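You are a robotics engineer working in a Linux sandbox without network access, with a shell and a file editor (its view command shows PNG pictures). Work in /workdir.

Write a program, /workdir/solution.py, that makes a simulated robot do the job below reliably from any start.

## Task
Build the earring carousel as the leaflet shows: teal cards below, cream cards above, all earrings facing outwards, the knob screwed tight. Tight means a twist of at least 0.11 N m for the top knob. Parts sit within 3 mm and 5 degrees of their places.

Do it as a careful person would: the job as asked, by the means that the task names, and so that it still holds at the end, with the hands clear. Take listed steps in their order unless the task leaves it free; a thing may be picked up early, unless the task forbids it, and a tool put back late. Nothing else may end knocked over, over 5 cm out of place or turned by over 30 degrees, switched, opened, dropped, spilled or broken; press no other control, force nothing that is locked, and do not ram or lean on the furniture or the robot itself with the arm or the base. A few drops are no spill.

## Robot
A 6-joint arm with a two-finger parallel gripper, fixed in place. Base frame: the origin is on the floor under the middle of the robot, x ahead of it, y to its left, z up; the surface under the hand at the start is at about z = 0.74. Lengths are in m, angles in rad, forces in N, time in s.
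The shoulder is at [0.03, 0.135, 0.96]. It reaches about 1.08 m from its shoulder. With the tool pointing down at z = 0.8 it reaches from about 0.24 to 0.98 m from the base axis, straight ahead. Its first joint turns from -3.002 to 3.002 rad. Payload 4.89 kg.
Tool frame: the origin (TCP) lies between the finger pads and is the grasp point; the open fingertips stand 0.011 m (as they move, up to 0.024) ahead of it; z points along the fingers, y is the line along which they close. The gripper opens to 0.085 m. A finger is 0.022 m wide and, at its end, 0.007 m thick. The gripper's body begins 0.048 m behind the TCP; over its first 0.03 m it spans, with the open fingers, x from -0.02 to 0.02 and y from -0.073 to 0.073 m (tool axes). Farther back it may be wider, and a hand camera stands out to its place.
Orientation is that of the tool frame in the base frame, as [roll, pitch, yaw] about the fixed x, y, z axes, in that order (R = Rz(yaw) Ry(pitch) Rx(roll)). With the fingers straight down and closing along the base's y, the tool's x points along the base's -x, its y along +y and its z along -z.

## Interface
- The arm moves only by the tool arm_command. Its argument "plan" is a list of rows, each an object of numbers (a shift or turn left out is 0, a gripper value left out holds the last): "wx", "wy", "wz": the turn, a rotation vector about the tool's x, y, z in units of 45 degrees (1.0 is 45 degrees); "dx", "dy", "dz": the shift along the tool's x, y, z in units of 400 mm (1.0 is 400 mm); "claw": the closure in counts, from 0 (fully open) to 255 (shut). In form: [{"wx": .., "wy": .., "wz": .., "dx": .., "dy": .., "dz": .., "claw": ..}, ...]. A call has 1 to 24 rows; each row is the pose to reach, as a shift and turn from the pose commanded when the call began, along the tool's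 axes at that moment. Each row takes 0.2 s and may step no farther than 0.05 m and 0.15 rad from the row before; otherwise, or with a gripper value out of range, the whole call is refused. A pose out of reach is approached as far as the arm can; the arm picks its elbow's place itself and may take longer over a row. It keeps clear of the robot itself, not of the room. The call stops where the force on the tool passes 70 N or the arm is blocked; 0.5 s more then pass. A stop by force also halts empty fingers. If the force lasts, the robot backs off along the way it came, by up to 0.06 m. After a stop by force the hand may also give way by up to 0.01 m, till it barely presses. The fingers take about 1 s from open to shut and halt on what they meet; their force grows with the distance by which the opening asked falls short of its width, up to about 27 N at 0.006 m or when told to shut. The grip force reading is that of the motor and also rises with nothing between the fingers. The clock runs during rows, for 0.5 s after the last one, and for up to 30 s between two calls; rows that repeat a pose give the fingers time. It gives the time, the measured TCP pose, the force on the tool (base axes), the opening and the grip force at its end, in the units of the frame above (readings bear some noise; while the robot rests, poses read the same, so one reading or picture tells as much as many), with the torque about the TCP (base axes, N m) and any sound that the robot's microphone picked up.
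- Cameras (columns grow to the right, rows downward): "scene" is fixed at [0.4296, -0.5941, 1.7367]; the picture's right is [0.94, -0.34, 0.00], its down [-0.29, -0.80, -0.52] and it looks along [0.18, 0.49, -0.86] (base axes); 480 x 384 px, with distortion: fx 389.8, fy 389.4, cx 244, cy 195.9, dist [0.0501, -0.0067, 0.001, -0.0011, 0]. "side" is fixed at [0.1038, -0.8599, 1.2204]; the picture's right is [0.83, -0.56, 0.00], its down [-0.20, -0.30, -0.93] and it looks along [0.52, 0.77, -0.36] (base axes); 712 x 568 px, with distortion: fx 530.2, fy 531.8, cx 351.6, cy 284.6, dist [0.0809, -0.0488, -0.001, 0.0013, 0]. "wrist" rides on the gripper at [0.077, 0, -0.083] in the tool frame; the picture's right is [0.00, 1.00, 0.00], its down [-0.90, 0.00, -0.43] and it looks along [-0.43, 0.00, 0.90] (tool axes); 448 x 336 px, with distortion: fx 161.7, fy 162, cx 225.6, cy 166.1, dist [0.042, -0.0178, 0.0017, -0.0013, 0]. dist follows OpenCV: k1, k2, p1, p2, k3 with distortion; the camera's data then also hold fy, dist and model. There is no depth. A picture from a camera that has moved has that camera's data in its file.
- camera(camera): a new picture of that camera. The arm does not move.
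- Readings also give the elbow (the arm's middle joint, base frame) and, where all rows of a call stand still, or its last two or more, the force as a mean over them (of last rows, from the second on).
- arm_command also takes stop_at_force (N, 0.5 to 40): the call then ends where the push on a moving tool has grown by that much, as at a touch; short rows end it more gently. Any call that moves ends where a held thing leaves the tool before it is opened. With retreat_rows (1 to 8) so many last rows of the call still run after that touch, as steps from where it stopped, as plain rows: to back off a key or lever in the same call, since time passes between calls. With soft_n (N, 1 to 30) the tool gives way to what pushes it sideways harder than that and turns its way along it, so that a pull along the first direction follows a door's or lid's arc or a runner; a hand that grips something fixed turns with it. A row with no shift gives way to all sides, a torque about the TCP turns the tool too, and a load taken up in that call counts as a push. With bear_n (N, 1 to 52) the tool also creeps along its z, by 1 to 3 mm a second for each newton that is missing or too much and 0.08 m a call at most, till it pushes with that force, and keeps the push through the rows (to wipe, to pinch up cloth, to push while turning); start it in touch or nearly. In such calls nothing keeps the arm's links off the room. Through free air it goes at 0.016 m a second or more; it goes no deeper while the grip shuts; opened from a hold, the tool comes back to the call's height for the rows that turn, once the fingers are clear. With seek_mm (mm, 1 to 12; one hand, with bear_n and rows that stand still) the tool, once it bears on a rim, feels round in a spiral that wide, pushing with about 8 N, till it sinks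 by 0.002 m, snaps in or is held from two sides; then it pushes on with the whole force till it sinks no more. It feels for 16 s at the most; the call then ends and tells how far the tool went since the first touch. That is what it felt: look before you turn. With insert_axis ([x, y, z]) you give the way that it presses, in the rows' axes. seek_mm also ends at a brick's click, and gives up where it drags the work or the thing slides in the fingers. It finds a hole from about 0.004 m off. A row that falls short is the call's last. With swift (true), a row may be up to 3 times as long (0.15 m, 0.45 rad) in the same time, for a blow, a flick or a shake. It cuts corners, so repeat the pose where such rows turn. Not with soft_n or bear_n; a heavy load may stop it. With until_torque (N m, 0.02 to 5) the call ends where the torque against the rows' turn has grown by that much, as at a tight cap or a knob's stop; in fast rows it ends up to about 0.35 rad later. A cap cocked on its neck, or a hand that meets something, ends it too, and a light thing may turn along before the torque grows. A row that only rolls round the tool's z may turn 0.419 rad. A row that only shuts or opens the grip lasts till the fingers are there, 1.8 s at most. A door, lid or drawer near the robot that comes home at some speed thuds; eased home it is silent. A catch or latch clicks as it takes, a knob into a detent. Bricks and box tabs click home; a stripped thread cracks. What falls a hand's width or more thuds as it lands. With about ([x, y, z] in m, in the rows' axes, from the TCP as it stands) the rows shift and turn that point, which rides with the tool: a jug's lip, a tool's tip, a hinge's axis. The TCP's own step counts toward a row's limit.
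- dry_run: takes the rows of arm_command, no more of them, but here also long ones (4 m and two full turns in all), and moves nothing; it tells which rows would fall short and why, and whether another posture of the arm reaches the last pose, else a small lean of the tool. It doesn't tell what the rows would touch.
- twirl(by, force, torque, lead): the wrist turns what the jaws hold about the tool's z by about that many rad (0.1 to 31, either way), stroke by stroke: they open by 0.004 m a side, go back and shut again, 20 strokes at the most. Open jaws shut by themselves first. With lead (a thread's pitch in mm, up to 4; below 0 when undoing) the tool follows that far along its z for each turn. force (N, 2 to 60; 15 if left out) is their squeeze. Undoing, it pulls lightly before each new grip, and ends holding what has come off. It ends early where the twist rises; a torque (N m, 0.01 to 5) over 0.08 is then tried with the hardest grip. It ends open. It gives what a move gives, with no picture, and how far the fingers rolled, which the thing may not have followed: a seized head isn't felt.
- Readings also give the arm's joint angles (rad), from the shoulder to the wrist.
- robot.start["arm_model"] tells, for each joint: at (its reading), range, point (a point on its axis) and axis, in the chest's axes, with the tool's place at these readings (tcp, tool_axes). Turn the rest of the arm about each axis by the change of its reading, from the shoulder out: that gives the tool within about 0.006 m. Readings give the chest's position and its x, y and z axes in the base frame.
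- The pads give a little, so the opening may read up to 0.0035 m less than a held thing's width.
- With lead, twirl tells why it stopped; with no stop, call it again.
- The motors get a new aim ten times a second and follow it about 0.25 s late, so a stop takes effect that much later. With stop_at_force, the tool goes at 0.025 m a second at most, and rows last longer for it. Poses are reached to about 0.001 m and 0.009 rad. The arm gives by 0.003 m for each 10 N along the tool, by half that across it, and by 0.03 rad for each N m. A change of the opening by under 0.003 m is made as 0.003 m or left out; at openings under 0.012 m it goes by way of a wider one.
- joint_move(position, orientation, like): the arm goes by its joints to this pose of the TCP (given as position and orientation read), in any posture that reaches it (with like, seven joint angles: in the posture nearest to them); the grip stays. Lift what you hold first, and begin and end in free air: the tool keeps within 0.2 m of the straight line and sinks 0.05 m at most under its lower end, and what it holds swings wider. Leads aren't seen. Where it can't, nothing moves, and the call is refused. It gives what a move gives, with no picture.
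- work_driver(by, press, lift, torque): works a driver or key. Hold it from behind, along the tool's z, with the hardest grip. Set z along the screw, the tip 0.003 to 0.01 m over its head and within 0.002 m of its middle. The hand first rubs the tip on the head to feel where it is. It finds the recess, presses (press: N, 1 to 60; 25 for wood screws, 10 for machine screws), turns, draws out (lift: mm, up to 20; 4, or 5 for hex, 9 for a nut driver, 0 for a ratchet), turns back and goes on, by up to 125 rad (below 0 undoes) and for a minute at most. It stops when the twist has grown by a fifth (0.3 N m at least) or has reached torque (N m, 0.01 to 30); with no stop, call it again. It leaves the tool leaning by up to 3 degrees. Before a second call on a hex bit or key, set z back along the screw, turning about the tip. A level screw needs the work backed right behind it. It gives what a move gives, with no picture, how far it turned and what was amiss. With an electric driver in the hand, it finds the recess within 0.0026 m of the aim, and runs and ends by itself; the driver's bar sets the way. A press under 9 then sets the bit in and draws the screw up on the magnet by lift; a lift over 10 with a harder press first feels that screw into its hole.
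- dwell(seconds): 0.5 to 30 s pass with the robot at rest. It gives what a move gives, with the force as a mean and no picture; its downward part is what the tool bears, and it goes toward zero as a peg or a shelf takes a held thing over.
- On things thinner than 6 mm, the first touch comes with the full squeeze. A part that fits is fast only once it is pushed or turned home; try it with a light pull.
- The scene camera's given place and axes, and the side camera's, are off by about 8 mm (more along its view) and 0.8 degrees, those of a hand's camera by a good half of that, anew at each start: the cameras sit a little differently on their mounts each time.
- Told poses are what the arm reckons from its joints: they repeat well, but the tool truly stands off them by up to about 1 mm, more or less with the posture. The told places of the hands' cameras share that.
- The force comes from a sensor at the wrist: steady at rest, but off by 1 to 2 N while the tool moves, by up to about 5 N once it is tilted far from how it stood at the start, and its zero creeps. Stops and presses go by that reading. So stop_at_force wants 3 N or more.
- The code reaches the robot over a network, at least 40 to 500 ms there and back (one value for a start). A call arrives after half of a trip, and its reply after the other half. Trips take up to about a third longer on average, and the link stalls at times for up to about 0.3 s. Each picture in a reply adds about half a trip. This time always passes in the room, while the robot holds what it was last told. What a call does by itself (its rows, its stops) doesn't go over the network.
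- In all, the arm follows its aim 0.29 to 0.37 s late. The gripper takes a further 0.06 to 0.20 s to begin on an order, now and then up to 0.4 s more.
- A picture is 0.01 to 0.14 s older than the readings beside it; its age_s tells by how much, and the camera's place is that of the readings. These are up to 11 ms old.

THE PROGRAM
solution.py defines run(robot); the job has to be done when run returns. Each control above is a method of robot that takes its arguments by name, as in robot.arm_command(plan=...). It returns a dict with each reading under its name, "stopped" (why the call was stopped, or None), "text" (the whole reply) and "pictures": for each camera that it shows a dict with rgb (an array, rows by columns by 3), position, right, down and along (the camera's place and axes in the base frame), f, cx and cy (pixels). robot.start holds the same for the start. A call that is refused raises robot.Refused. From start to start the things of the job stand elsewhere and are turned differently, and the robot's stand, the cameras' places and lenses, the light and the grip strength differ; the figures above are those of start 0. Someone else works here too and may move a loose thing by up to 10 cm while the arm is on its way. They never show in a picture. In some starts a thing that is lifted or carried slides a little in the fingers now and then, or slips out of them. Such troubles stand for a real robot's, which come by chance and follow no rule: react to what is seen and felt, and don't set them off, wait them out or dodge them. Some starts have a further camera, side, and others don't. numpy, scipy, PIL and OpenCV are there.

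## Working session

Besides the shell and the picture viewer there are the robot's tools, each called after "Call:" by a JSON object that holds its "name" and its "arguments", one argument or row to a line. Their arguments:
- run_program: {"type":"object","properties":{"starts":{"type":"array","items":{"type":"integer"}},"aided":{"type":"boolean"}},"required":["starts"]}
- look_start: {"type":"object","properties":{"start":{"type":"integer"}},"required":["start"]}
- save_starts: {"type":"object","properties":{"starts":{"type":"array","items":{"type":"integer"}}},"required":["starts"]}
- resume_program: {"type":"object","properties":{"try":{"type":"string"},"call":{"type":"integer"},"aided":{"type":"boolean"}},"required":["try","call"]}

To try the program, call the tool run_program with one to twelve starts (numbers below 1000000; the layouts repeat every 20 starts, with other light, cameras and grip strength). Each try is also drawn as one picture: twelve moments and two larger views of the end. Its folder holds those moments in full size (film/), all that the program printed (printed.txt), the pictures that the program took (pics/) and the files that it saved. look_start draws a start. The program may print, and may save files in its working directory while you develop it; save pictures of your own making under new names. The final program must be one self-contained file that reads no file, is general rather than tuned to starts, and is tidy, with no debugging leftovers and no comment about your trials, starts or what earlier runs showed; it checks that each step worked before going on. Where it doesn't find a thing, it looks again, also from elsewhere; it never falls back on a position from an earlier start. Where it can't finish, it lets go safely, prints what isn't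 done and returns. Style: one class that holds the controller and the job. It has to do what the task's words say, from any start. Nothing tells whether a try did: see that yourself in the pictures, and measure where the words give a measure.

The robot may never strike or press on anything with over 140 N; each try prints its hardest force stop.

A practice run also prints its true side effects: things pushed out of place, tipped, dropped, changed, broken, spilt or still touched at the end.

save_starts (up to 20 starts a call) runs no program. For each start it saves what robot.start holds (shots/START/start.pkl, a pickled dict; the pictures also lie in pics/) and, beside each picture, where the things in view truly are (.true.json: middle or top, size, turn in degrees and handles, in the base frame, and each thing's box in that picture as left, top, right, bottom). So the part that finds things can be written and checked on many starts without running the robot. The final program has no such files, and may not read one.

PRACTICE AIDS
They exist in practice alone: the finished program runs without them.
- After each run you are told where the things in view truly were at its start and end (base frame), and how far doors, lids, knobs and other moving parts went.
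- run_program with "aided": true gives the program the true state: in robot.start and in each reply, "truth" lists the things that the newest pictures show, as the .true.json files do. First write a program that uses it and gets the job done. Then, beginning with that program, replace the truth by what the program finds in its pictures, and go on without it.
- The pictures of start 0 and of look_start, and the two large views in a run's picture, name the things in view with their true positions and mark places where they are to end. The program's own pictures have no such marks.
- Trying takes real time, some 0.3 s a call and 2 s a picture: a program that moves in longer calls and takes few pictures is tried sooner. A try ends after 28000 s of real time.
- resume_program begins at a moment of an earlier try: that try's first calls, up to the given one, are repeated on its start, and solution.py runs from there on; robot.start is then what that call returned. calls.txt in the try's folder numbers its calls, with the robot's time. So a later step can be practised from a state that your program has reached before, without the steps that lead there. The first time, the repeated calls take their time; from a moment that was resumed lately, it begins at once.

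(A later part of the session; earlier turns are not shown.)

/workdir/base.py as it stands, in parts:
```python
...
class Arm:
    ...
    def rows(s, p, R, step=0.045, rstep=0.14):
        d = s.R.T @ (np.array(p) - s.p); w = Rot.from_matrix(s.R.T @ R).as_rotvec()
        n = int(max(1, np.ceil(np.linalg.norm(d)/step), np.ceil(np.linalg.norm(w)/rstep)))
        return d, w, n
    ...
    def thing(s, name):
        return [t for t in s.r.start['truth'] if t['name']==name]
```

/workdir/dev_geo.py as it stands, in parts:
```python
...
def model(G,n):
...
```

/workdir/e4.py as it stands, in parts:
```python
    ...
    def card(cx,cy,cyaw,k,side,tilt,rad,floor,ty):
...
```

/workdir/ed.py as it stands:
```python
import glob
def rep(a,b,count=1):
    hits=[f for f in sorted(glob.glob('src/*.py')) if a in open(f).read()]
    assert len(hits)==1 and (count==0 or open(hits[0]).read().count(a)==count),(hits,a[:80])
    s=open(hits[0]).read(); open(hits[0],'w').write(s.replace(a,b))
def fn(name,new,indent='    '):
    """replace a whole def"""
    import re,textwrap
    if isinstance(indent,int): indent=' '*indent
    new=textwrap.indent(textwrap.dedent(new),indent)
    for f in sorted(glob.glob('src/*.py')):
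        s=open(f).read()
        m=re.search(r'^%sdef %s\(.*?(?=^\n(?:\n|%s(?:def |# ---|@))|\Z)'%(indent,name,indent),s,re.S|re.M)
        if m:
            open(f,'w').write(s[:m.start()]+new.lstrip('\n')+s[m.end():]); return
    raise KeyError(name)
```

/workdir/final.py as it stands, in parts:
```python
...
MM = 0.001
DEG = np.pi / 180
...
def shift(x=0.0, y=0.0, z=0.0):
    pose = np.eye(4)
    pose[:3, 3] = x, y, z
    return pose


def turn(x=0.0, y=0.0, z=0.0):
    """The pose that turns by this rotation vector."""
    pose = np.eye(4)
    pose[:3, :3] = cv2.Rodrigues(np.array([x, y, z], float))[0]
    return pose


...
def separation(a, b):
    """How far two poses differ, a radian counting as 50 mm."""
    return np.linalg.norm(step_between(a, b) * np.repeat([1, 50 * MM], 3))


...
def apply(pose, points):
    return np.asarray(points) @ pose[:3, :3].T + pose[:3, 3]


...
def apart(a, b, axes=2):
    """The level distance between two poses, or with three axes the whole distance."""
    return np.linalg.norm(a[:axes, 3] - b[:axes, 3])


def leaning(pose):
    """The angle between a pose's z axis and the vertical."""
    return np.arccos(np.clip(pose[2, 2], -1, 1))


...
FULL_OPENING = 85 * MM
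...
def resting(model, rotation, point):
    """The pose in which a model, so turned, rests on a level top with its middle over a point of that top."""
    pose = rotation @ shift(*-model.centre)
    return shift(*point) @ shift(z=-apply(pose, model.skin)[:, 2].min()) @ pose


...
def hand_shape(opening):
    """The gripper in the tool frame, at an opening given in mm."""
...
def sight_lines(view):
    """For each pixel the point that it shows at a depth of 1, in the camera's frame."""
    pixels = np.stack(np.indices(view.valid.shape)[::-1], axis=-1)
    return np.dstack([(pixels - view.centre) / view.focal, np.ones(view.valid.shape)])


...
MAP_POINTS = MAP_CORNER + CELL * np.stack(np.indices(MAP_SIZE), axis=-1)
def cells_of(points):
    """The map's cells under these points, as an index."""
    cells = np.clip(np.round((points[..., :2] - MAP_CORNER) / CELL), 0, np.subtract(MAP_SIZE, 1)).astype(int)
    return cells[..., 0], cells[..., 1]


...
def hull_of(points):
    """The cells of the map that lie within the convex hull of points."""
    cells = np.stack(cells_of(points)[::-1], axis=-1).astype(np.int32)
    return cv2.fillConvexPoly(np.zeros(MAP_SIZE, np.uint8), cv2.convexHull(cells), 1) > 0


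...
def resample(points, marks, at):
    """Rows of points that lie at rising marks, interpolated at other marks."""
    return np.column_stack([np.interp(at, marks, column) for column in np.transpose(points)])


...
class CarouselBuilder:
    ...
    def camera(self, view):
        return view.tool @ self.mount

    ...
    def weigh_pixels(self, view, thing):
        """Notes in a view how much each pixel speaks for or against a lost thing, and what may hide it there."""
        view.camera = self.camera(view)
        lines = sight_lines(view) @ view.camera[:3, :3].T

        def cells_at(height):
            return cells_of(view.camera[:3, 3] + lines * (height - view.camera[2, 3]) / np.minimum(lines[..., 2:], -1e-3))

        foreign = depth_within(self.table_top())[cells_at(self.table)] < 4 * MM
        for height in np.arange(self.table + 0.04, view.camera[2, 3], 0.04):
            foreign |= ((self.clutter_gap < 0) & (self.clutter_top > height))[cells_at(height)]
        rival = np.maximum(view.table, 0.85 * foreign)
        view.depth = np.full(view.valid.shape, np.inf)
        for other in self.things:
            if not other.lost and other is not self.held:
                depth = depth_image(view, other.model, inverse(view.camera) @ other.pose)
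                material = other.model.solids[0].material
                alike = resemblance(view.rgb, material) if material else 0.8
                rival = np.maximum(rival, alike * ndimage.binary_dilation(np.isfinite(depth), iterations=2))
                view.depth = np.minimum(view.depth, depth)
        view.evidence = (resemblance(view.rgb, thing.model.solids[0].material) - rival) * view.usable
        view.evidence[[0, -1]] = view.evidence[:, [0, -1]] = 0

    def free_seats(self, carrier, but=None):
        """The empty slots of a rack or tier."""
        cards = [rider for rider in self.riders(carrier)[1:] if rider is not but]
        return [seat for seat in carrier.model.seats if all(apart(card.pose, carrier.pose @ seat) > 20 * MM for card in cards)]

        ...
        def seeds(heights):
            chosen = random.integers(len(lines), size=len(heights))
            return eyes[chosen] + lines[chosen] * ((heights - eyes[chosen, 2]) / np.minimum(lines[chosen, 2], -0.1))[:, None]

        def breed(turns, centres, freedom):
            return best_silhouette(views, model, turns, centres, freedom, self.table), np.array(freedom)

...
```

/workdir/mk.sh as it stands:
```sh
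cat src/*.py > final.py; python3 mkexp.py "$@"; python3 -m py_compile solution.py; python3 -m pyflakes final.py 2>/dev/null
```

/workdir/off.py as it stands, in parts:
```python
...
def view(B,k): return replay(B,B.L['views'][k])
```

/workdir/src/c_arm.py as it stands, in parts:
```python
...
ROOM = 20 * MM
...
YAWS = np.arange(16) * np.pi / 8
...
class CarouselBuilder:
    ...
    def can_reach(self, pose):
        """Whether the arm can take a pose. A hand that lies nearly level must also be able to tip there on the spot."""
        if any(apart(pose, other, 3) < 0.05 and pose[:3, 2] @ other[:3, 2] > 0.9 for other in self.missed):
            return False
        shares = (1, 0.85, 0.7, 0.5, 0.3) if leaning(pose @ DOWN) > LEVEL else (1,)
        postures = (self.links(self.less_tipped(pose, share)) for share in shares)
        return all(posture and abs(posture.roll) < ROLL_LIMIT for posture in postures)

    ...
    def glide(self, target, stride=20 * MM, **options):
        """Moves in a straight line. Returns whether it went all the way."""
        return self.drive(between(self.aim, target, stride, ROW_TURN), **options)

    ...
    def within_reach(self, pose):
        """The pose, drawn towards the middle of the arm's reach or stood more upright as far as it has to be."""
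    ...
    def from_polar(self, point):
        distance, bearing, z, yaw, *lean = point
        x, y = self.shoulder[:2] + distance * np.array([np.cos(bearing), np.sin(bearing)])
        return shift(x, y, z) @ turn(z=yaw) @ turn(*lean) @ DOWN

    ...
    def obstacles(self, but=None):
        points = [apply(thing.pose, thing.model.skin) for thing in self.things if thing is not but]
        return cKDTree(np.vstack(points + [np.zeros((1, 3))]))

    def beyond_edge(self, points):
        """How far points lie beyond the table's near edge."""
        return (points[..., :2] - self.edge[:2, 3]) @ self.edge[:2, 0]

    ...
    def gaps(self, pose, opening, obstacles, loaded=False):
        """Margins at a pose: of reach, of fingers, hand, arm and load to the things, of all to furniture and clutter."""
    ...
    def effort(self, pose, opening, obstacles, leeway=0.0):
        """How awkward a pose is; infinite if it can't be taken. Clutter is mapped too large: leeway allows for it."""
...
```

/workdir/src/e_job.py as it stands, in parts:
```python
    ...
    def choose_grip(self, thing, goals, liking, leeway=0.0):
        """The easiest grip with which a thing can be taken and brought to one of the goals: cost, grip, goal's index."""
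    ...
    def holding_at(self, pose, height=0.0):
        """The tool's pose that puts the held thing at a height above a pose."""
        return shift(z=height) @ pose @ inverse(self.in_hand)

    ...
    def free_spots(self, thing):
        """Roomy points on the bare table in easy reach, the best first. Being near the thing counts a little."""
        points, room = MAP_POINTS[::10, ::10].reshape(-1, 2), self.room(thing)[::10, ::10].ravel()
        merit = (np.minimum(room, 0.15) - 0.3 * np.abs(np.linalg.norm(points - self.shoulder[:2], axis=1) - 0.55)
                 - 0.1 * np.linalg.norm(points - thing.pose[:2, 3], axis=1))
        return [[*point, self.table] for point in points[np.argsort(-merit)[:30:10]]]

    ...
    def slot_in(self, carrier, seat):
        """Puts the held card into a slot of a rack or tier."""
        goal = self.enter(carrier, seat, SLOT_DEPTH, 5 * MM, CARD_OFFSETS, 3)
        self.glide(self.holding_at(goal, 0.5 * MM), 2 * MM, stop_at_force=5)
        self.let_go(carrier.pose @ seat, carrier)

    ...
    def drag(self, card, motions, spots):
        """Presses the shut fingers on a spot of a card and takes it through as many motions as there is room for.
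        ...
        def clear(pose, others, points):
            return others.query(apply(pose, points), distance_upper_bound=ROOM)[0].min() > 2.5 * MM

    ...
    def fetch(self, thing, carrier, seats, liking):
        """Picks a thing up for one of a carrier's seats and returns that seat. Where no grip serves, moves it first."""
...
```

```bash
cd /workdir && cat src/b_vision.py
```

```text
# ------------------------------------------------------------------------------------------------ pictures

TABLE_COLOUR = np.array([128.0, 144.0, 162.0])
PRINTED = 0.2
CREAM = unit(np.array([1.0, 0.94, 0.8]))
# For each material a measure of colour that rises where the material ends, and the least rise per pixel at an edge.
CONTRAST = {
    "walnut": (lambda c: c @ [-0.5, 0.0, 1.0], 8),
    "oak": (lambda c: c @ [-0.7, 0.0, 1.0], 8),
    "brass": (lambda c: c @ [-0.3, 0.0, 1.0], 6),
    "brass top": (lambda c: c @ [-1.0, 0.0, 0.5], 6),
    "black": (lambda c: c @ [0.2, 0.4, 0.4], 8),
    "hollow": (lambda c: c @ [0.8, 0.4, 0.0], 5),
    "table": (lambda c: c @ [1.0, 0.0, -1.0], 5),
    "teal": (lambda c: c @ [1.0, -0.5, -0.4], 5),
    "cream": (lambda c: np.linalg.norm(np.cross(c, CREAM), axis=-1) - 0.3 * c @ CREAM, 4),
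}
# Each material's log(red / green), log(green / blue) and log brightness, and how much these vary.
TONES = {
    "black": ((0.04, 0.01, 4.15), (0.05, 0.05, 0.35)),
    "walnut": ((0.27, 0.18, 4.1), (0.07, 0.12, 0.35)),
    "oak": ((0.19, 0.27, 4.65), (0.06, 0.1, 0.3)),
    "brass": ((0.15, 0.55, 4.7), (0.14, 0.25, 0.5)),
    "teal": ((-0.42, 0.06, 4.4), (0.2, 0.1, 0.4)),
    "cream": ((0.09, 0.1, 4.8), (0.06, 0.08, 0.4)),
}


def resemblance(colours, material):
    """How much each of these colours looks like a material, from 0 to 1."""
    red, green, blue = np.moveaxis(np.log(np.maximum(colours, 0) + 10), -1, 0)
    mean, spread = TONES[material]
    tones = np.stack([red - green, green - blue, (red + green + blue) / 3], axis=-1)
    return 1 / (1 + (np.sum(((tones - mean) / spread) ** 2, axis=-1) / 7) ** 2)


def likeness(colours, material):
    """How much a patch of colours looks like a material, from 0 to 1."""
    return resemblance(np.median(colours, axis=0), material) if len(colours) else 0.0


def pinhole(picture):
    """The picture without its lens distortion."""
    lens = np.array([[picture["f"], 0, picture["cx"]], [0, picture.get("fy", picture["f"]), picture["cy"]], [0, 0, 1]])
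    rgb = np.asarray(picture["rgb"], np.float32)
    maps = cv2.initUndistortRectifyMap(lens, np.array(picture.get("dist", np.zeros(5)), float), None, lens,
                                       rgb.shape[1::-1], cv2.CV_32FC1)
    valid = (maps[0] >= 0) & (maps[0] <= rgb.shape[1] - 1) & (maps[1] >= 0) & (maps[1] <= rgb.shape[0] - 1)
    return SimpleNamespace(rgb=cv2.remap(rgb, *maps, cv2.INTER_LANCZOS4, borderMode=cv2.BORDER_REPLICATE),
                           focal=lens.diagonal()[:2], centre=lens[:2, 2], valid=valid)


def project(view, points):
    """Pixels of points that are given in the camera's frame."""
    return points[..., :2] / np.maximum(points[..., 2:], 5 * MM) * view.focal + view.centre


def pick_pixels(mask, pixels):
    """The mask's values at these pixels; false outside the picture."""
    cells = np.round(pixels).astype(int)
    within = (cells >= 0).all(axis=-1) & (cells < mask.shape[::-1]).all(axis=-1)
    cells[~within] = 0
    return within & mask[cells[..., 1], cells[..., 0]]


def colours_at(view, pixels):
    """Colours at a two-dimensional array of pixels."""
    pixels = pixels.astype(np.float32)
    return cv2.remap(view.rgb, pixels[..., 0], pixels[..., 1], cv2.INTER_CUBIC, borderMode=cv2.BORDER_REPLICATE)


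def cover(view, model, pose):
    """The pixels that a model covers, its pose given in the camera's frame."""
    mask = np.zeros(view.valid.shape, np.uint8)
    for part in model.solids:
        points = apply(pose, part.corners)
        if points[:, 2].max() > 20 * MM:
            cv2.fillConvexPoly(mask, cv2.convexHull(np.round(project(view, points)).astype(np.int32)), 1)
    return mask > 0


def sight_lines(view):
    """For each pixel the point that it shows at a depth of 1, in the camera's frame."""
    pixels = np.stack(np.indices(view.valid.shape)[::-1], axis=-1)
    return np.dstack([(pixels - view.centre) / view.focal, np.ones(view.valid.shape)])


def depth_image(view, model, pose):
    """The depth at which each pixel shows a model, whose pose is given in the camera's frame."""
    depth, lines, eye = np.full(view.valid.shape, np.inf), sight_lines(view), inverse(pose)[:3, 3]
    for part in model.solids:
        mask = cover(view, SimpleNamespace(solids=[part]), pose)
        slope = lines[mask] @ pose[:3, :3] @ part.planes[:, :3].T
        reach = -(part.planes[:, :3] @ eye + part.planes[:, 3]) / np.minimum(slope, -1e-9)
        depth[mask] = np.minimum(depth[mask], np.where(slope < -0.02, reach, 0).max(axis=1))
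    return depth


def silhouette_worth(views, model, turns, centres, floor):
    """For many poses of a model at once: the sum of the views' evidence over its silhouettes, and their area."""
    hull = ConvexHull(np.vstack([part.corners for part in model.solids]))
    a, b, c = hull.points[hull.simplices].transpose(1, 0, 2)
    facets, rotations = np.cross(b - a, c - a) / 4, turns.as_matrix()
    samples = np.random.default_rng(0).permutation(model.skin)[:150] - model.centre
    points = centres[:, None] + samples @ rotations.transpose(0, 2, 1)
    worth, area = np.zeros((2, len(centres)))
    for view in views:
        local = apply(inverse(view.camera), points)
        columns, rows = np.clip(np.round(project(view, local)), 0, np.subtract(view.valid.shape[::-1], 1)).astype(int).T
        evidence = view.evidence[rows, columns].T * (local[..., 2] < view.depth[rows, columns].T + 3 * MM)
        size = np.abs(np.einsum("ni,nij->nj", unit(centres - view.camera[:3, 3]), rotations) @ facets.T).sum(axis=1)
        worth += size * np.where(points[..., 2] < floor - 2 * MM, -1, evidence).mean(axis=1)
        area += size * (evidence != 0).mean(axis=1)
    return worth, area


def best_silhouette(views, model, turns, centres, freedom, floor):
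    """Breeds the best pose from seeds, varying them along and about the base axes that freedom names."""
    random = np.random.default_rng(0)
    for scale in np.geomspace(1, 0.05, 10):
        best = np.tile(np.argsort(-silhouette_worth(views, model, turns, centres, floor)[0])[:50], 20)
        steps = random.normal(size=(len(best), 6)) * np.repeat([8 * MM, 25 * DEG], 3) * scale * freedom
        steps[:50] = 0
        turns, centres = Rotation.from_rotvec(steps[:, 3:]) * turns[best], centres[best] + steps[:, :3]
    return shift(*centres[0]) @ turn(*turns[0].as_rotvec()) @ shift(*-model.centre)


def pattern(face):
    """How far the upper middle of a card's face differs from smooth shading. Fronts exceed PRINTED, backs don't."""
    core = face[3:-3, 11:-2]
    seen = np.isfinite(core[..., 0])
    if seen.sum() < 100:
        return 0.0
    ramps = np.column_stack([np.ones(seen.sum()), *np.nonzero(seen)])
    shading = ramps @ np.linalg.lstsq(ramps, core[seen], rcond=None)[0]
    return np.quantile(np.linalg.norm(core[seen] - shading, axis=1), 0.75)


def correlation(a, b):
    """How alike two card faces are where both were seen, from -1 to 1."""
    both = np.isfinite(a + b)[..., 0]
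    if both.sum() < 150:
        return 0.0
    a, b = (face[both] - face[both].mean(axis=0) for face in (a, b))
    return np.sum(a * b) / (np.linalg.norm(a) * np.linalg.norm(b))


def hidden(part, eye, points, margin, behind=False):
    """Which lines of sight pass through a solid before their point, or with behind anywhere. All in its frame."""
    rays = points - eye
    hit = np.linalg.norm(np.cross(unit(rays), part.centre - eye), axis=1) < part.radius + margin
    if hit.any():
        slope = rays[hit] @ part.planes[:, :3].T
        slope[np.abs(slope) < 1e-9] = 1e-9
        reach = (margin - part.planes[:, :3] @ eye - part.planes[:, 3]) / slope
        enter, leave = np.where(slope < 0, reach, 0).max(axis=1), np.where(slope > 0, reach, np.inf).min(axis=1)
        hit[hit] = (enter < leave) & (behind | (enter < 1))
    return hit


def cut_near(corners, pose):
    """The corners of what is left of a prism in front of the camera."""
    depth = apply(pose, corners)[:, 2] - 20 * MM
    low, high = np.split(np.arange(len(corners)), 2)
    start, end = np.r_[low, high, low], np.r_[np.roll(low, 1), np.roll(high, 1), high]
    start, end = (ends[depth[start] * depth[end] < 0] for ends in (start, end))
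    share = depth[start] / (depth[start] - depth[end])
    return np.vstack([corners[depth >= 0], corners[start] + share[:, None] * (corners[end] - corners[start])])


def outline(view, corners, pose):
    """Points along the outline of a convex body as the camera sees it, and their outward normals in the picture."""
    pixels = project(view, apply(pose, corners))
    start = cv2.convexHull(pixels.astype(np.float32), returnPoints=False)[:, 0]
    end = np.roll(start, -1)
    sides = pixels[end] - pixels[start]
    lengths = np.linalg.norm(sides, axis=1)
    counts = np.where(lengths > 1.0, np.clip(np.round(lengths / 2.5), 1, 40), 0).astype(int)
    side = np.repeat(np.arange(len(start)), counts)
    share = (np.arange(len(side)) - np.repeat(np.cumsum(counts) - counts, counts) + 0.5) / counts[side]
    points = corners[start[side]] + share[:, None] * (corners[end[side]] - corners[start[side]])
    return points, unit(sides[side] @ np.array([[0.0, -1.0], [1.0, 0.0]]))


def unhidden(points, eye, pose, others, margin, material=None):
    """Which points of a model no other model hides, nor backs with the same material. Points and eye in its frame."""
    keep = np.ones(len(points), bool)
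    for other, place in others:
        into = inverse(place) @ pose
        there, seen_from = apply(into, points), apply(into, eye)
        lifted = there + 1.5 * margin * unit(seen_from - there)
        for part in other.solids:
            keep &= ~hidden(part, seen_from, lifted, margin, behind=material is not None and part.material == material)
    return keep


def visible_edges(view, model, pose, others, hollows=True):
    """The edges of a model that should show in a view, as (points, normals, material).

    others lists (model, pose) of what may hide them. Poses are in the camera's frame.
    """
    eye = inverse(pose)[:3, 3]
    pieces = [(part.corners, part.material, part) for part in model.solids if part.material]
    pieces += [(rim, kind, None) for rim, kind in model.rims
               if unit(eye - rim[0])[2] > 0.25 and (hollows or kind != "hollow")]
    edges = []
    for corners, material, owner in pieces:
        corners = cut_near(corners, pose)
        if len(corners) < 4:
            continue
        points, normals = outline(view, corners, pose)
        pixels = project(view, apply(pose, points))
        keep = pick_pixels(view.valid, pixels + 5 * normals) & pick_pixels(view.valid, pixels - 5 * normals)
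        if material == "brass" and any(piece[1] == "brass top" for piece in pieces):
            keep &= points[:, 2] < corners[-1, 2] - MM
        if not keep.any():
            continue
        margin = 1.3 * np.linalg.norm(points.mean(axis=0) - eye) / view.focal[0]
        for part in model.solids:
            if part is not owner and (owner is not None or part.corners[:, 2].max() > corners[0, 2] + MM):
                keep &= ~hidden(part, eye, points, margin, behind=owner is not None)
        keep[keep] = unhidden(points[keep], eye, pose, others, margin, material)
        if keep.any():
            edges.append((points[keep], normals[keep], material))
    return edges


def visible_surface(view, model, pose, others):
    """The pixels of points on a model's first solid that show in a view, away from the solid's outline."""
    base = model.solids[0]
    points = base.centre + 0.8 * (base.skin[::1 + len(base.skin) // 200] - base.centre)
    points = points[(apply(pose, points)[:, 2] > 15 * MM) & pick_pixels(view.valid, project(view, apply(pose, points)))]
    points = points[unhidden(points, inverse(pose)[:3, 3], pose, others, 2 * MM)]
    return project(view, apply(pose, points))


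def find_edges(view, pixels, normals, material, reach):
    """How far along its normal each edge point truly lies, in pixels, and whether an edge was found there."""
    measure, least = CONTRAST[material]
    offsets = np.arange(-reach - 1.0, reach + 1.01, 0.25)
    line = pixels[:, None] + offsets[None, :, None] * normals[:, None]
    aside = 0.6 * normals[:, None, ::-1] * [1, -1]
    profile = measure((colours_at(view, line + aside) + colours_at(view, line - aside)) / 2)
    rise = 4 * ndimage.gaussian_filter1d(profile, 2.0, axis=1, order=1)[:, 3:-3]
    peak = np.clip(rise.argmax(axis=1), 1, rise.shape[1] - 2)
    before, top, after = (rise[np.arange(len(peak)), peak + k] for k in (-1, 0, 1))
    fraction = np.clip(0.5 * (before - after) / np.minimum(before - 2 * top + after, -1e-6), -1, 1)
    return offsets[peak + 3] + 0.25 * fraction, (top >= np.maximum(before, after)) & (top > least)


def align(sights, spread, reaches):
    """Fits parameters so that models' edges meet those in the pictures.

    A sight is (view, model, place, others): place(parameters) is the model's pose in the camera's frame.
    spread is how far each parameter may plausibly be from zero. Glare and blur make all edges of a material seem
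    to lie a little farther in or out, so that is fitted along. Returns the parameters, the number of edge points
    that were confirmed and the number that should have been.
    """
    count = len(spread)
    values, firmness = np.zeros(count), np.r_[spread, np.full(len(CONTRAST), 0.5)] ** -2
    for reach in reaches:
        rows, misses, expected = [np.zeros((0, len(firmness)))], [np.zeros(0)], 0
        for view, model, place, others in sights:
            pose = place(values)
            varied = [place(values + 1e-5 * change) for change in np.eye(count)]
            for points, normals, material in visible_edges(view, model, pose, others, hollows=reach <= 3):
                pixels = project(view, apply(pose, points))
                miss, found = find_edges(view, pixels, normals, material, reach)
                slopes = [((project(view, apply(p, points)) - pixels) * normals).sum(axis=1) / 1e-5 for p in varied]
                rows.append(np.transpose(slopes + [np.full(len(miss), m == material) for m in CONTRAST])[found])
                misses.append(miss[found])
                expected += len(miss)
        rows, misses = np.vstack(rows), np.concatenate(misses)
        change = np.zeros(len(firmness))
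        for scale in np.geomspace(reach, max(0.35, reach / 6), 5):
            weights = 1 / (1 + ((misses - rows @ change) / scale) ** 2) / 0.5 ** 2
            change = np.linalg.solve(rows.T * weights @ rows + np.diag(firmness),
                                     rows.T * weights @ misses - np.r_[values, np.zeros(len(CONTRAST))] * firmness)
        values = values + change[:count]
    return values, np.sum(np.abs(misses) < 0.9), expected


def even_regions(rgb, usable):
    """A picture's smoothed log colours, its regions of even colour as labels, and the size and tone of each region."""
    smooth = cv2.GaussianBlur(np.log(np.maximum(rgb, 0) + 12), (0, 0), 1.3)
    slope = np.sqrt(sum(cv2.Sobel(smooth, cv2.CV_32F, *d, scale=1 / 8) ** 2 for d in ((1, 0), (0, 1))).sum(axis=2))
    regions = ndimage.label(ndimage.binary_opening((slope < 0.035) & usable, iterations=2))[0]
    sizes = np.bincount(regions.ravel())
    return smooth, regions, sizes, {k: np.median(smooth[regions == k], axis=0) for k in np.flatnonzero(sizes > 60) if k}


def white_balance(view):
    """Gains that give the table its usual colour. It is the bluest of the large even regions."""
    sizes, tones = even_regions(view.rgb, view.valid)[2:]
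    main = max(tones, key=lambda k: tones[k] @ [-1, 0, 1] + 0.2 * np.log(sizes[k]))
    return (TABLE_COLOUR / (np.exp(tones[main]) - 12)).astype(np.float32)


def bare_table(rgb, usable):
    """The pixels that show the bare table."""
    def alike(change, darkest):
        bright = change.mean(axis=-1)
        return ((change @ [1, 0, -1] < 0.11) & (np.abs(change @ [1, -2, 1]) < 0.16) & (change @ [1, 0, -1] > -0.3)
                & (bright > darkest) & (bright < 0.3))

    smooth, regions, _, tones = even_regions(rgb, usable)
    usual = np.log(TABLE_COLOUR + 12)
    core = np.isin(regions, [k for k in tones if alike(tones[k] - usual, -0.55)])
    weight = cv2.GaussianBlur(core.astype(np.float32), (0, 0), 5)[..., None]
    nearby = (cv2.GaussianBlur(smooth * core[..., None], (0, 0), 5) + 1e-3 * usual) / (weight + 1e-3)
    sharp = cv2.GaussianBlur(np.log(np.maximum(rgb, 0) + 12), (0, 0), 0.8)
    table = ndimage.binary_opening(usable & alike(sharp - nearby, -0.42))
    return ndimage.binary_propagation(core & table, mask=table)


# ------------------------------------------------------------------------------------------------ maps of the table

CELL = 4 * MM
MAP_CORNER = np.array([-0.3, -1.3])
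MAP_SIZE = (425, 650)
MAP_POINTS = MAP_CORNER + CELL * np.stack(np.indices(MAP_SIZE), axis=-1)


def cells_of(points):
    """The map's cells under these points, as an index."""
    cells = np.clip(np.round((points[..., :2] - MAP_CORNER) / CELL), 0, np.subtract(MAP_SIZE, 1)).astype(int)
    return cells[..., 0], cells[..., 1]


def onto_map(view, camera, mask, height):
    """A mask of a picture, cast onto the level plane at a height."""
    lens = np.array([[view.focal[0], 0, view.centre[0]], [0, view.focal[1], view.centre[1]], [0, 0, 1]])
    plane = np.array([[0, CELL, MAP_CORNER[0]], [CELL, 0, MAP_CORNER[1]], [0, 0, height], [0, 0, 1]])
    return cv2.warpPerspective(mask.astype(np.float32), lens @ inverse(camera)[:3] @ plane, MAP_SIZE[::-1],
                               flags=cv2.INTER_LINEAR | cv2.WARP_INVERSE_MAP) > 0.5


def hull_of(points):
    """The cells of the map that lie within the convex hull of points."""
    cells = np.stack(cells_of(points)[::-1], axis=-1).astype(np.int32)
    return cv2.fillConvexPoly(np.zeros(MAP_SIZE, np.uint8), cv2.convexHull(cells), 1) > 0


def depth_within(mask):
    """How far inside a map's mask each cell lies; below zero outside."""
    return CELL * (ndimage.distance_transform_edt(mask) - ndimage.distance_transform_edt(~mask))


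def cheapest_path(cost, start, end):
    """A smooth path between two points over a map of costs."""
    cost, points = cost[::2, ::2], MAP_POINTS[::2, ::2].reshape(-1, 2)
    nodes = np.arange(cost.size).reshape(cost.shape)
    steps = [step for step in product(range(-2, 3), repeat=2) if np.gcd(*step) == 1]
    heads = np.concatenate([nodes[2:-2, 2:-2].ravel() for _ in steps])
    tails = np.concatenate([np.roll(nodes, step, (0, 1))[2:-2, 2:-2].ravel() for step in steps])
    weights = (cost.flat[heads] + cost.flat[tails]) * np.linalg.norm(points[heads] - points[tails], axis=1)
    first, last = (np.linalg.norm(points - point, axis=1).argmin() for point in (start, end))
    before = sparse.csgraph.dijkstra(sparse.csr_matrix((weights, (heads, tails)), (cost.size,) * 2), indices=first,
                                     return_predecessors=True)[1]
    trail = [last]
    while trail[0] != first:
        trail.insert(0, before[trail[0]])
    path = np.vstack([start, points[trail[1:-1]], end])
    for _ in range(3):
        path[1:-1] = (path[:-2] + 2 * path[1:-1] + path[2:]) / 4
    return path


def lengths_along(points):
    return np.r_[0, np.cumsum(np.linalg.norm(np.diff(points, axis=0), axis=1) + 1e-9)]


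def resample(points, marks, at):
    """Rows of points that lie at rising marks, interpolated at other marks."""
    return np.column_stack([np.interp(at, marks, column) for column in np.transpose(points)])


def footprint_peaks(taken, model, yaws, count):
    """The places and yaws at which a model's underside best matches the taken cells, with free cells around."""
    base = model.solids[0].corners
    half = int(np.linalg.norm(base, axis=1).max() / CELL) + 6
    scores = []
    for yaw in yaws:
        inner = np.zeros((2 * half + 1,) * 2, np.uint8)
        rim = (apply(turn(z=yaw), base)[:, 1::-1] / CELL + half) * 16
        cv2.fillConvexPoly(inner, cv2.convexHull(rim.astype(np.int32)), 1, shift=4)
        gap = ndimage.distance_transform_edt(1 - inner)
        core, around = ndimage.binary_erosion(inner), (gap > 1.5) & (gap < 4.5)
        scores.append(cv2.filter2D(taken.astype(np.float32), -1, core / core.sum() - around / around.sum()))
    best = np.max(scores, axis=0)
    peaks = []
    while len(peaks) < count and best.max() > 0.3:
        cell = np.unravel_index(best.argmax(), MAP_SIZE)
        peaks.append((MAP_POINTS[cell], yaws[np.argmax([score[cell] for score in scores])]))
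        best[np.linalg.norm(MAP_POINTS - MAP_POINTS[cell], axis=-1) < max(half * CELL * 0.6, 30 * MM)] = 0
    return peaks
```

```bash
cd /workdir && awk 'length>120 {print FILENAME":"FNR": "$0}' src/*.py | sed 's/src\///'
```

```text
c_arm.py:37: CARD_OFFSETS = sorted(product((0, -1.9, 1.9), 1.5 * np.arange(-5, 6)), key=lambda at: 2.7 * abs(at[0]) + abs(at[1]))[:25]
c_arm.py:203:         return [self.within_reach(self.from_polar(point)) for point in resample(points, rows, pace / pace[-1] * rows[-1])]
c_arm.py:206:         """A level path for a thing between two points: over bare table, in easy reach and no farther back than need be."""
c_arm.py:252:             least = np.min([np.minimum(gaps - MM + 0.15 * separation(pose, end), 0.75 * ROOM) for end, gaps in ends], axis=0)
c_arm.py:288:         """Margins at a pose: of reach, of fingers, hand, arm and load to the things, of all to furniture and clutter."""
d_see.py:15:             if thing.base is None and thing is not self.held and apart(view.tool, thing.pose, 3) < 0.4 and not thing.lost:
d_see.py:101:         """Takes a picture from a clear pose that shows these things well, if it can from other sides than the views to shun."""
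d_see.py:110:             if cost < best[0] + 50 and self.can_reach(pose) and self.gaps(pose, FULL_OPENING, obstacles, True).min() > 0.9 * ROOM:
d_see.py:231:         unknown = hull_of(np.vstack([points, 1.1 * points])) & (self.beyond_edge(MAP_POINTS) < 0) & (seen > 0) & (bare == 0)
d_see.py:321:             return cells_of(view.camera[:3, 3] + lines * (height - view.camera[2, 3]) / np.minimum(lines[..., 2:], -1e-3))
d_see.py:341:         return [seat for seat in carrier.model.seats if all(apart(card.pose, carrier.pose @ seat) > 20 * MM for card in cards)]
d_see.py:353:             return eyes[chosen] + lines[chosen] * ((heights - eyes[chosen, 2]) / np.minimum(lines[chosen, 2], -0.1))[:, None]
d_see.py:361:             yield *breed(yaws * Rotation.from_rotvec([0, tip, 0]), seeds(np.full(3000, height)), [1, 1, 0, 0, 0, 1]), None
e_job.py:30:         """The easiest grip with which a thing can be taken and brought to one of the goals: cost, grip, goal's index."""
e_job.py:138:         if apart(self.aim, self.holding_at(pose)) > 3 * MM or abs(leaning(self.aim) - leaning(self.holding_at(pose))) > 3 * DEG:
e_job.py:183:     # -------------------------------------------------------------------------------------------- things that lie awkwardly
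e_job.py:192:                 # Set down on its rim, a tier settles upright. Failing that, it is turned with its hub towards the robot.
e_job.py:200:             _, grip, index = self.choose_grip(thing, [shift(z=10 * MM) @ goal for goal in goals], lambda tilt: 0.0, leeway)
e_job.py:225:         goals = [resting(card.model, turn(z=yaw) @ turn(y=-35 * DEG), spot) for spot in self.free_spots(card) for yaw in YAWS]
e_job.py:242:                 efforts = list(takewhile(np.isfinite, (self.effort(pose, 0.0, obstacles, 20 * MM) for pose in path[::3])))
e_job.py:249:             self.glide(shift(z=self.table - apply(path[0], hand_shape(0).fingers)[:, 2].min()) @ path[0], 3 * MM, stop_at_force=3)
e_job.py:267:         return self.drag(card, [shift(*centre + aside) @ turn(z=a) @ shift(*-centre) for a, aside in zip(angles, circling)], spots)
e_job.py:275:             rubbing = np.mean([np.sum(obstacles.query(skin + way * run + [0, 0, MM], distance_upper_bound=3 * MM)[0] < 1)
e_job.py:294:         """Pushes a thing by its rim with the shut fingers, the way that frees it best. Returns whether there was one."""
e_job.py:308:                 path = list(takewhile(passable, path)) if clear(path[0], own, np.vstack([hand.fingers, hand.body])) else []
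e_job.py:420:             if confirmed > 0.4 * expected + 4 and np.linalg.norm(off[:3]) < 3 * MM and np.linalg.norm(off[3:]) < 5 * DEG:
e_job.py:505:             self.slot_in(tier, self.fetch(card, tier, self.free_seats(tier, card), lambda tilt: abs(tilt - 30 * DEG) / 2))
```

```bash
cd /workdir && cp -r src src_050 && python3 - <<'E'
exec(open('ed.py').read())
rep('CARD_OFFSETS = sorted(product((0, -1.9, 1.9), 1.5 * np.arange(-5, 6)), key=lambda at: 2.7 * abs(at[0]) + abs(at[1]))[:25]',
    'CARD_OFFSETS = sorted(product((0, -1.9, 1.9), 1.5 * np.arange(-5, 6)), key=lambda at: np.abs(at) @ [2.7, 1])[:25]')
rep('''        return [self.within_reach(self.from_polar(point)) for point in resample(points, rows, pace / pace[-1] * rows[-1])]''',
    '''        paced = resample(points, rows, pace / pace[-1] * rows[-1])
        return [self.within_reach(self.from_polar(point)) for point in paced]''')
rep('A level path for a thing between two points: over bare table, in easy reach and no farther back than need be.','A level path for a thing between two points: over bare table, in easy reach and clear of the edge.')
rep('''            least = np.min([np.minimum(gaps - MM + 0.15 * separation(pose, end), 0.75 * ROOM) for end, gaps in ends], axis=0)''',
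    '''            least = np.minimum(np.minimum(*(gaps - MM + 0.15 * separation(pose, end) for end, gaps in ends)), 15 * MM)''')
rep('Margins at a pose: of reach, of fingers, hand, arm and load to the things, of all to furniture and clutter.','Margins at a pose: of reach; fingers, hand, arm and load to the things; all to furniture and clutter.')
rep('''            if thing.base is None and thing is not self.held and apart(view.tool, thing.pose, 3) < 0.4 and not thing.lost:''',
    '''            if not (thing.base or thing.lost or thing is self.held) and apart(view.tool, thing.pose, 3) < 0.4:''')
rep('Takes a picture from a clear pose that shows these things well, if it can from other sides than the views to shun.','Takes a picture from a clear pose that shows these things well, if it can from another side than shun.')
rep('''            if cost < best[0] + 50 and self.can_reach(pose) and self.gaps(pose, FULL_OPENING, obstacles, True).min() > 0.9 * ROOM:''',
    '''            if (cost < best[0] + 50 and self.can_reach(pose)
                    and self.gaps(pose, FULL_OPENING, obstacles, loaded=True).min() > 0.9 * ROOM):''')
rep('''        unknown = hull_of(np.vstack([points, 1.1 * points])) & (self.beyond_edge(MAP_POINTS) < 0) & (seen > 0) & (bare == 0)
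        unknown = ndimage.binary_opening(unknown & (ndimage.distance_transform_edt(~known) > 5), iterations=2)''',
    '''        top_area = hull_of(np.vstack([points, 1.1 * points])) & (self.beyond_edge(MAP_POINTS) < 0)
        unknown = top_area & (seen > 0) & (bare == 0) & (ndimage.distance_transform_edt(~known) > 5)
        unknown = ndimage.binary_opening(unknown, iterations=2)''')
rep('''        lines = sight_lines(view) @ view.camera[:3, :3].T

        def cells_at(height):
            return cells_of(view.camera[:3, 3] + lines * (height - view.camera[2, 3]) / np.minimum(lines[..., 2:], -1e-3))''',
    '''        eye, lines = view.camera[:3, 3], sight_lines(view) @ view.camera[:3, :3].T

        def cells_at(height):
            return cells_of(eye + lines * (height - eye[2]) / np.minimum(lines[..., 2:], -1e-3))''')
rep('np.arange(self.table + 0.04, view.camera[2, 3], 0.04)','np.arange(self.table + 0.04, eye[2], 0.04)')
rep('''        return [seat for seat in carrier.model.seats if all(apart(card.pose, carrier.pose @ seat) > 20 * MM for card in cards)]''',
    '''        return [seat for seat in carrier.model.seats
                if all(apart(card.pose, carrier.pose @ seat) > 20 * MM for card in cards)]''')
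rep('''            return eyes[chosen] + lines[chosen] * ((heights - eyes[chosen, 2]) / np.minimum(lines[chosen, 2], -0.1))[:, None]''',
    '''            runs = (heights - eyes[chosen, 2]) / np.minimum(lines[chosen, 2], -0.1)
            return eyes[chosen] + lines[chosen] * runs[:, None]''')
rep('''            yield *breed(yaws * Rotation.from_rotvec([0, tip, 0]), seeds(np.full(3000, height)), [1, 1, 0, 0, 0, 1]), None''',
    '''            turns = yaws * Rotation.from_rotvec([0, tip, 0])
            yield *breed(turns, seeds(np.full(3000, height)), [1, 1, 0, 0, 0, 1]), None''')
rep("The easiest grip with which a thing can be taken and brought to one of the goals: cost, grip, goal's index.","The easiest grip to take a thing and bring it to one of the goals, as (cost, grip, goal's index).")
rep('''        if apart(self.aim, self.holding_at(pose)) > 3 * MM or abs(leaning(self.aim) - leaning(self.holding_at(pose))) > 3 * DEG:''',
    '''        target = self.holding_at(pose)
        if apart(self.aim, target) > 3 * MM or abs(leaning(self.aim) - leaning(target)) > 3 * DEG:''')
rep('things that lie awkwardly','awkward things')
rep('# Set down on its rim, a tier settles upright. Failing that, it is turned with its hub towards the robot.','# Set down on its rim, a tier settles upright. Failing that, its hub is turned towards the robot.')
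rep('''            _, grip, index = self.choose_grip(thing, [shift(z=10 * MM) @ goal for goal in goals], lambda tilt: 0.0, leeway)''',
    '''            raised = [shift(z=10 * MM) @ goal for goal in goals]
            _, grip, index = self.choose_grip(thing, raised, lambda tilt: 0.0, leeway)''')
rep('''        goals = [resting(card.model, turn(z=yaw) @ turn(y=-35 * DEG), spot) for spot in self.free_spots(card) for yaw in YAWS]''',
    '''        goals = [resting(card.model, turn(z=yaw) @ turn(y=-35 * DEG), spot)
                 for spot in self.free_spots(card) for yaw in YAWS]''')
rep('''                efforts = list(takewhile(np.isfinite, (self.effort(pose, 0.0, obstacles, 20 * MM) for pose in path[::3])))''',
    '''                efforts = (self.effort(pose, 0.0, obstacles, 20 * MM) for pose in path[::3])
                efforts = list(takewhile(np.isfinite, efforts))''')
rep('''            self.glide(shift(z=self.table - apply(path[0], hand_shape(0).fingers)[:, 2].min()) @ path[0], 3 * MM, stop_at_force=3)''',
    '''            lowest = apply(path[0], hand_shape(0).fingers)[:, 2].min()
            self.glide(shift(z=self.table - lowest) @ path[0], 3 * MM, stop_at_force=3)''')
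rep('''        return self.drag(card, [shift(*centre + aside) @ turn(z=a) @ shift(*-centre) for a, aside in zip(angles, circling)], spots)''',
    '''        motions = [shift(*centre + aside) @ turn(z=yaw) @ shift(*-centre) for yaw, aside in zip(angles, circling)]
        return self.drag(card, motions, spots)''')
rep('''            rubbing = np.mean([np.sum(obstacles.query(skin + way * run + [0, 0, MM], distance_upper_bound=3 * MM)[0] < 1)
                               for run in np.arange(5, 50, 8) * MM])''',
    '''            swept = [skin + way * run + [0, 0, MM] for run in np.arange(5, 50, 8) * MM]
            rubbing = np.isfinite(obstacles.query(swept, distance_upper_bound=3 * MM)[0]).sum(axis=1).mean()''')
rep("Pushes a thing by its rim with the shut fingers, the way that frees it best. Returns whether there was one.","Pushes a thing by its rim with the shut fingers, the way that frees it best. Returns whether it could.")
rep('''                path = list(takewhile(passable, path)) if clear(path[0], own, np.vstack([hand.fingers, hand.body])) else []''',
    '''                beside = clear(path[0], own, np.vstack([hand.fingers, hand.body]))
                path = list(takewhile(passable, path)) if beside else []''')
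rep('''            if confirmed > 0.4 * expected + 4 and np.linalg.norm(off[:3]) < 3 * MM and np.linalg.norm(off[3:]) < 5 * DEG:''',
    '''            in_place = np.linalg.norm(off[:3]) < 3 * MM and np.linalg.norm(off[3:]) < 5 * DEG
            if in_place and confirmed > 0.4 * expected + 4:''')
rep('''            self.slot_in(tier, self.fetch(card, tier, self.free_seats(tier, card), lambda tilt: abs(tilt - 30 * DEG) / 2))''',
    '''            seat = self.fetch(card, tier, self.free_seats(tier, card), lambda tilt: abs(tilt - 30 * DEG) / 2)
            self.slot_in(tier, seat)''')
E
awk 'length>120 {print FILENAME":"FNR": "$0}' src/*.py; sh mk.sh "dict(limit=800)"; python3 plan.py 4 | cut -c1-150; python3 t29.py "[1]" | cut -c1-200
```

```text
4 rows 1543 t 29 ri40 la48 te40 te40 ^71/34 te40 te40 sp40 sm0 kn15 MOVE1 kn0 cr30 cr30 cr30 cr30
1 ok [ 611. -352.] hub -166 t 2 sm25 ->lean35/h66 MOVE1 sm0
```

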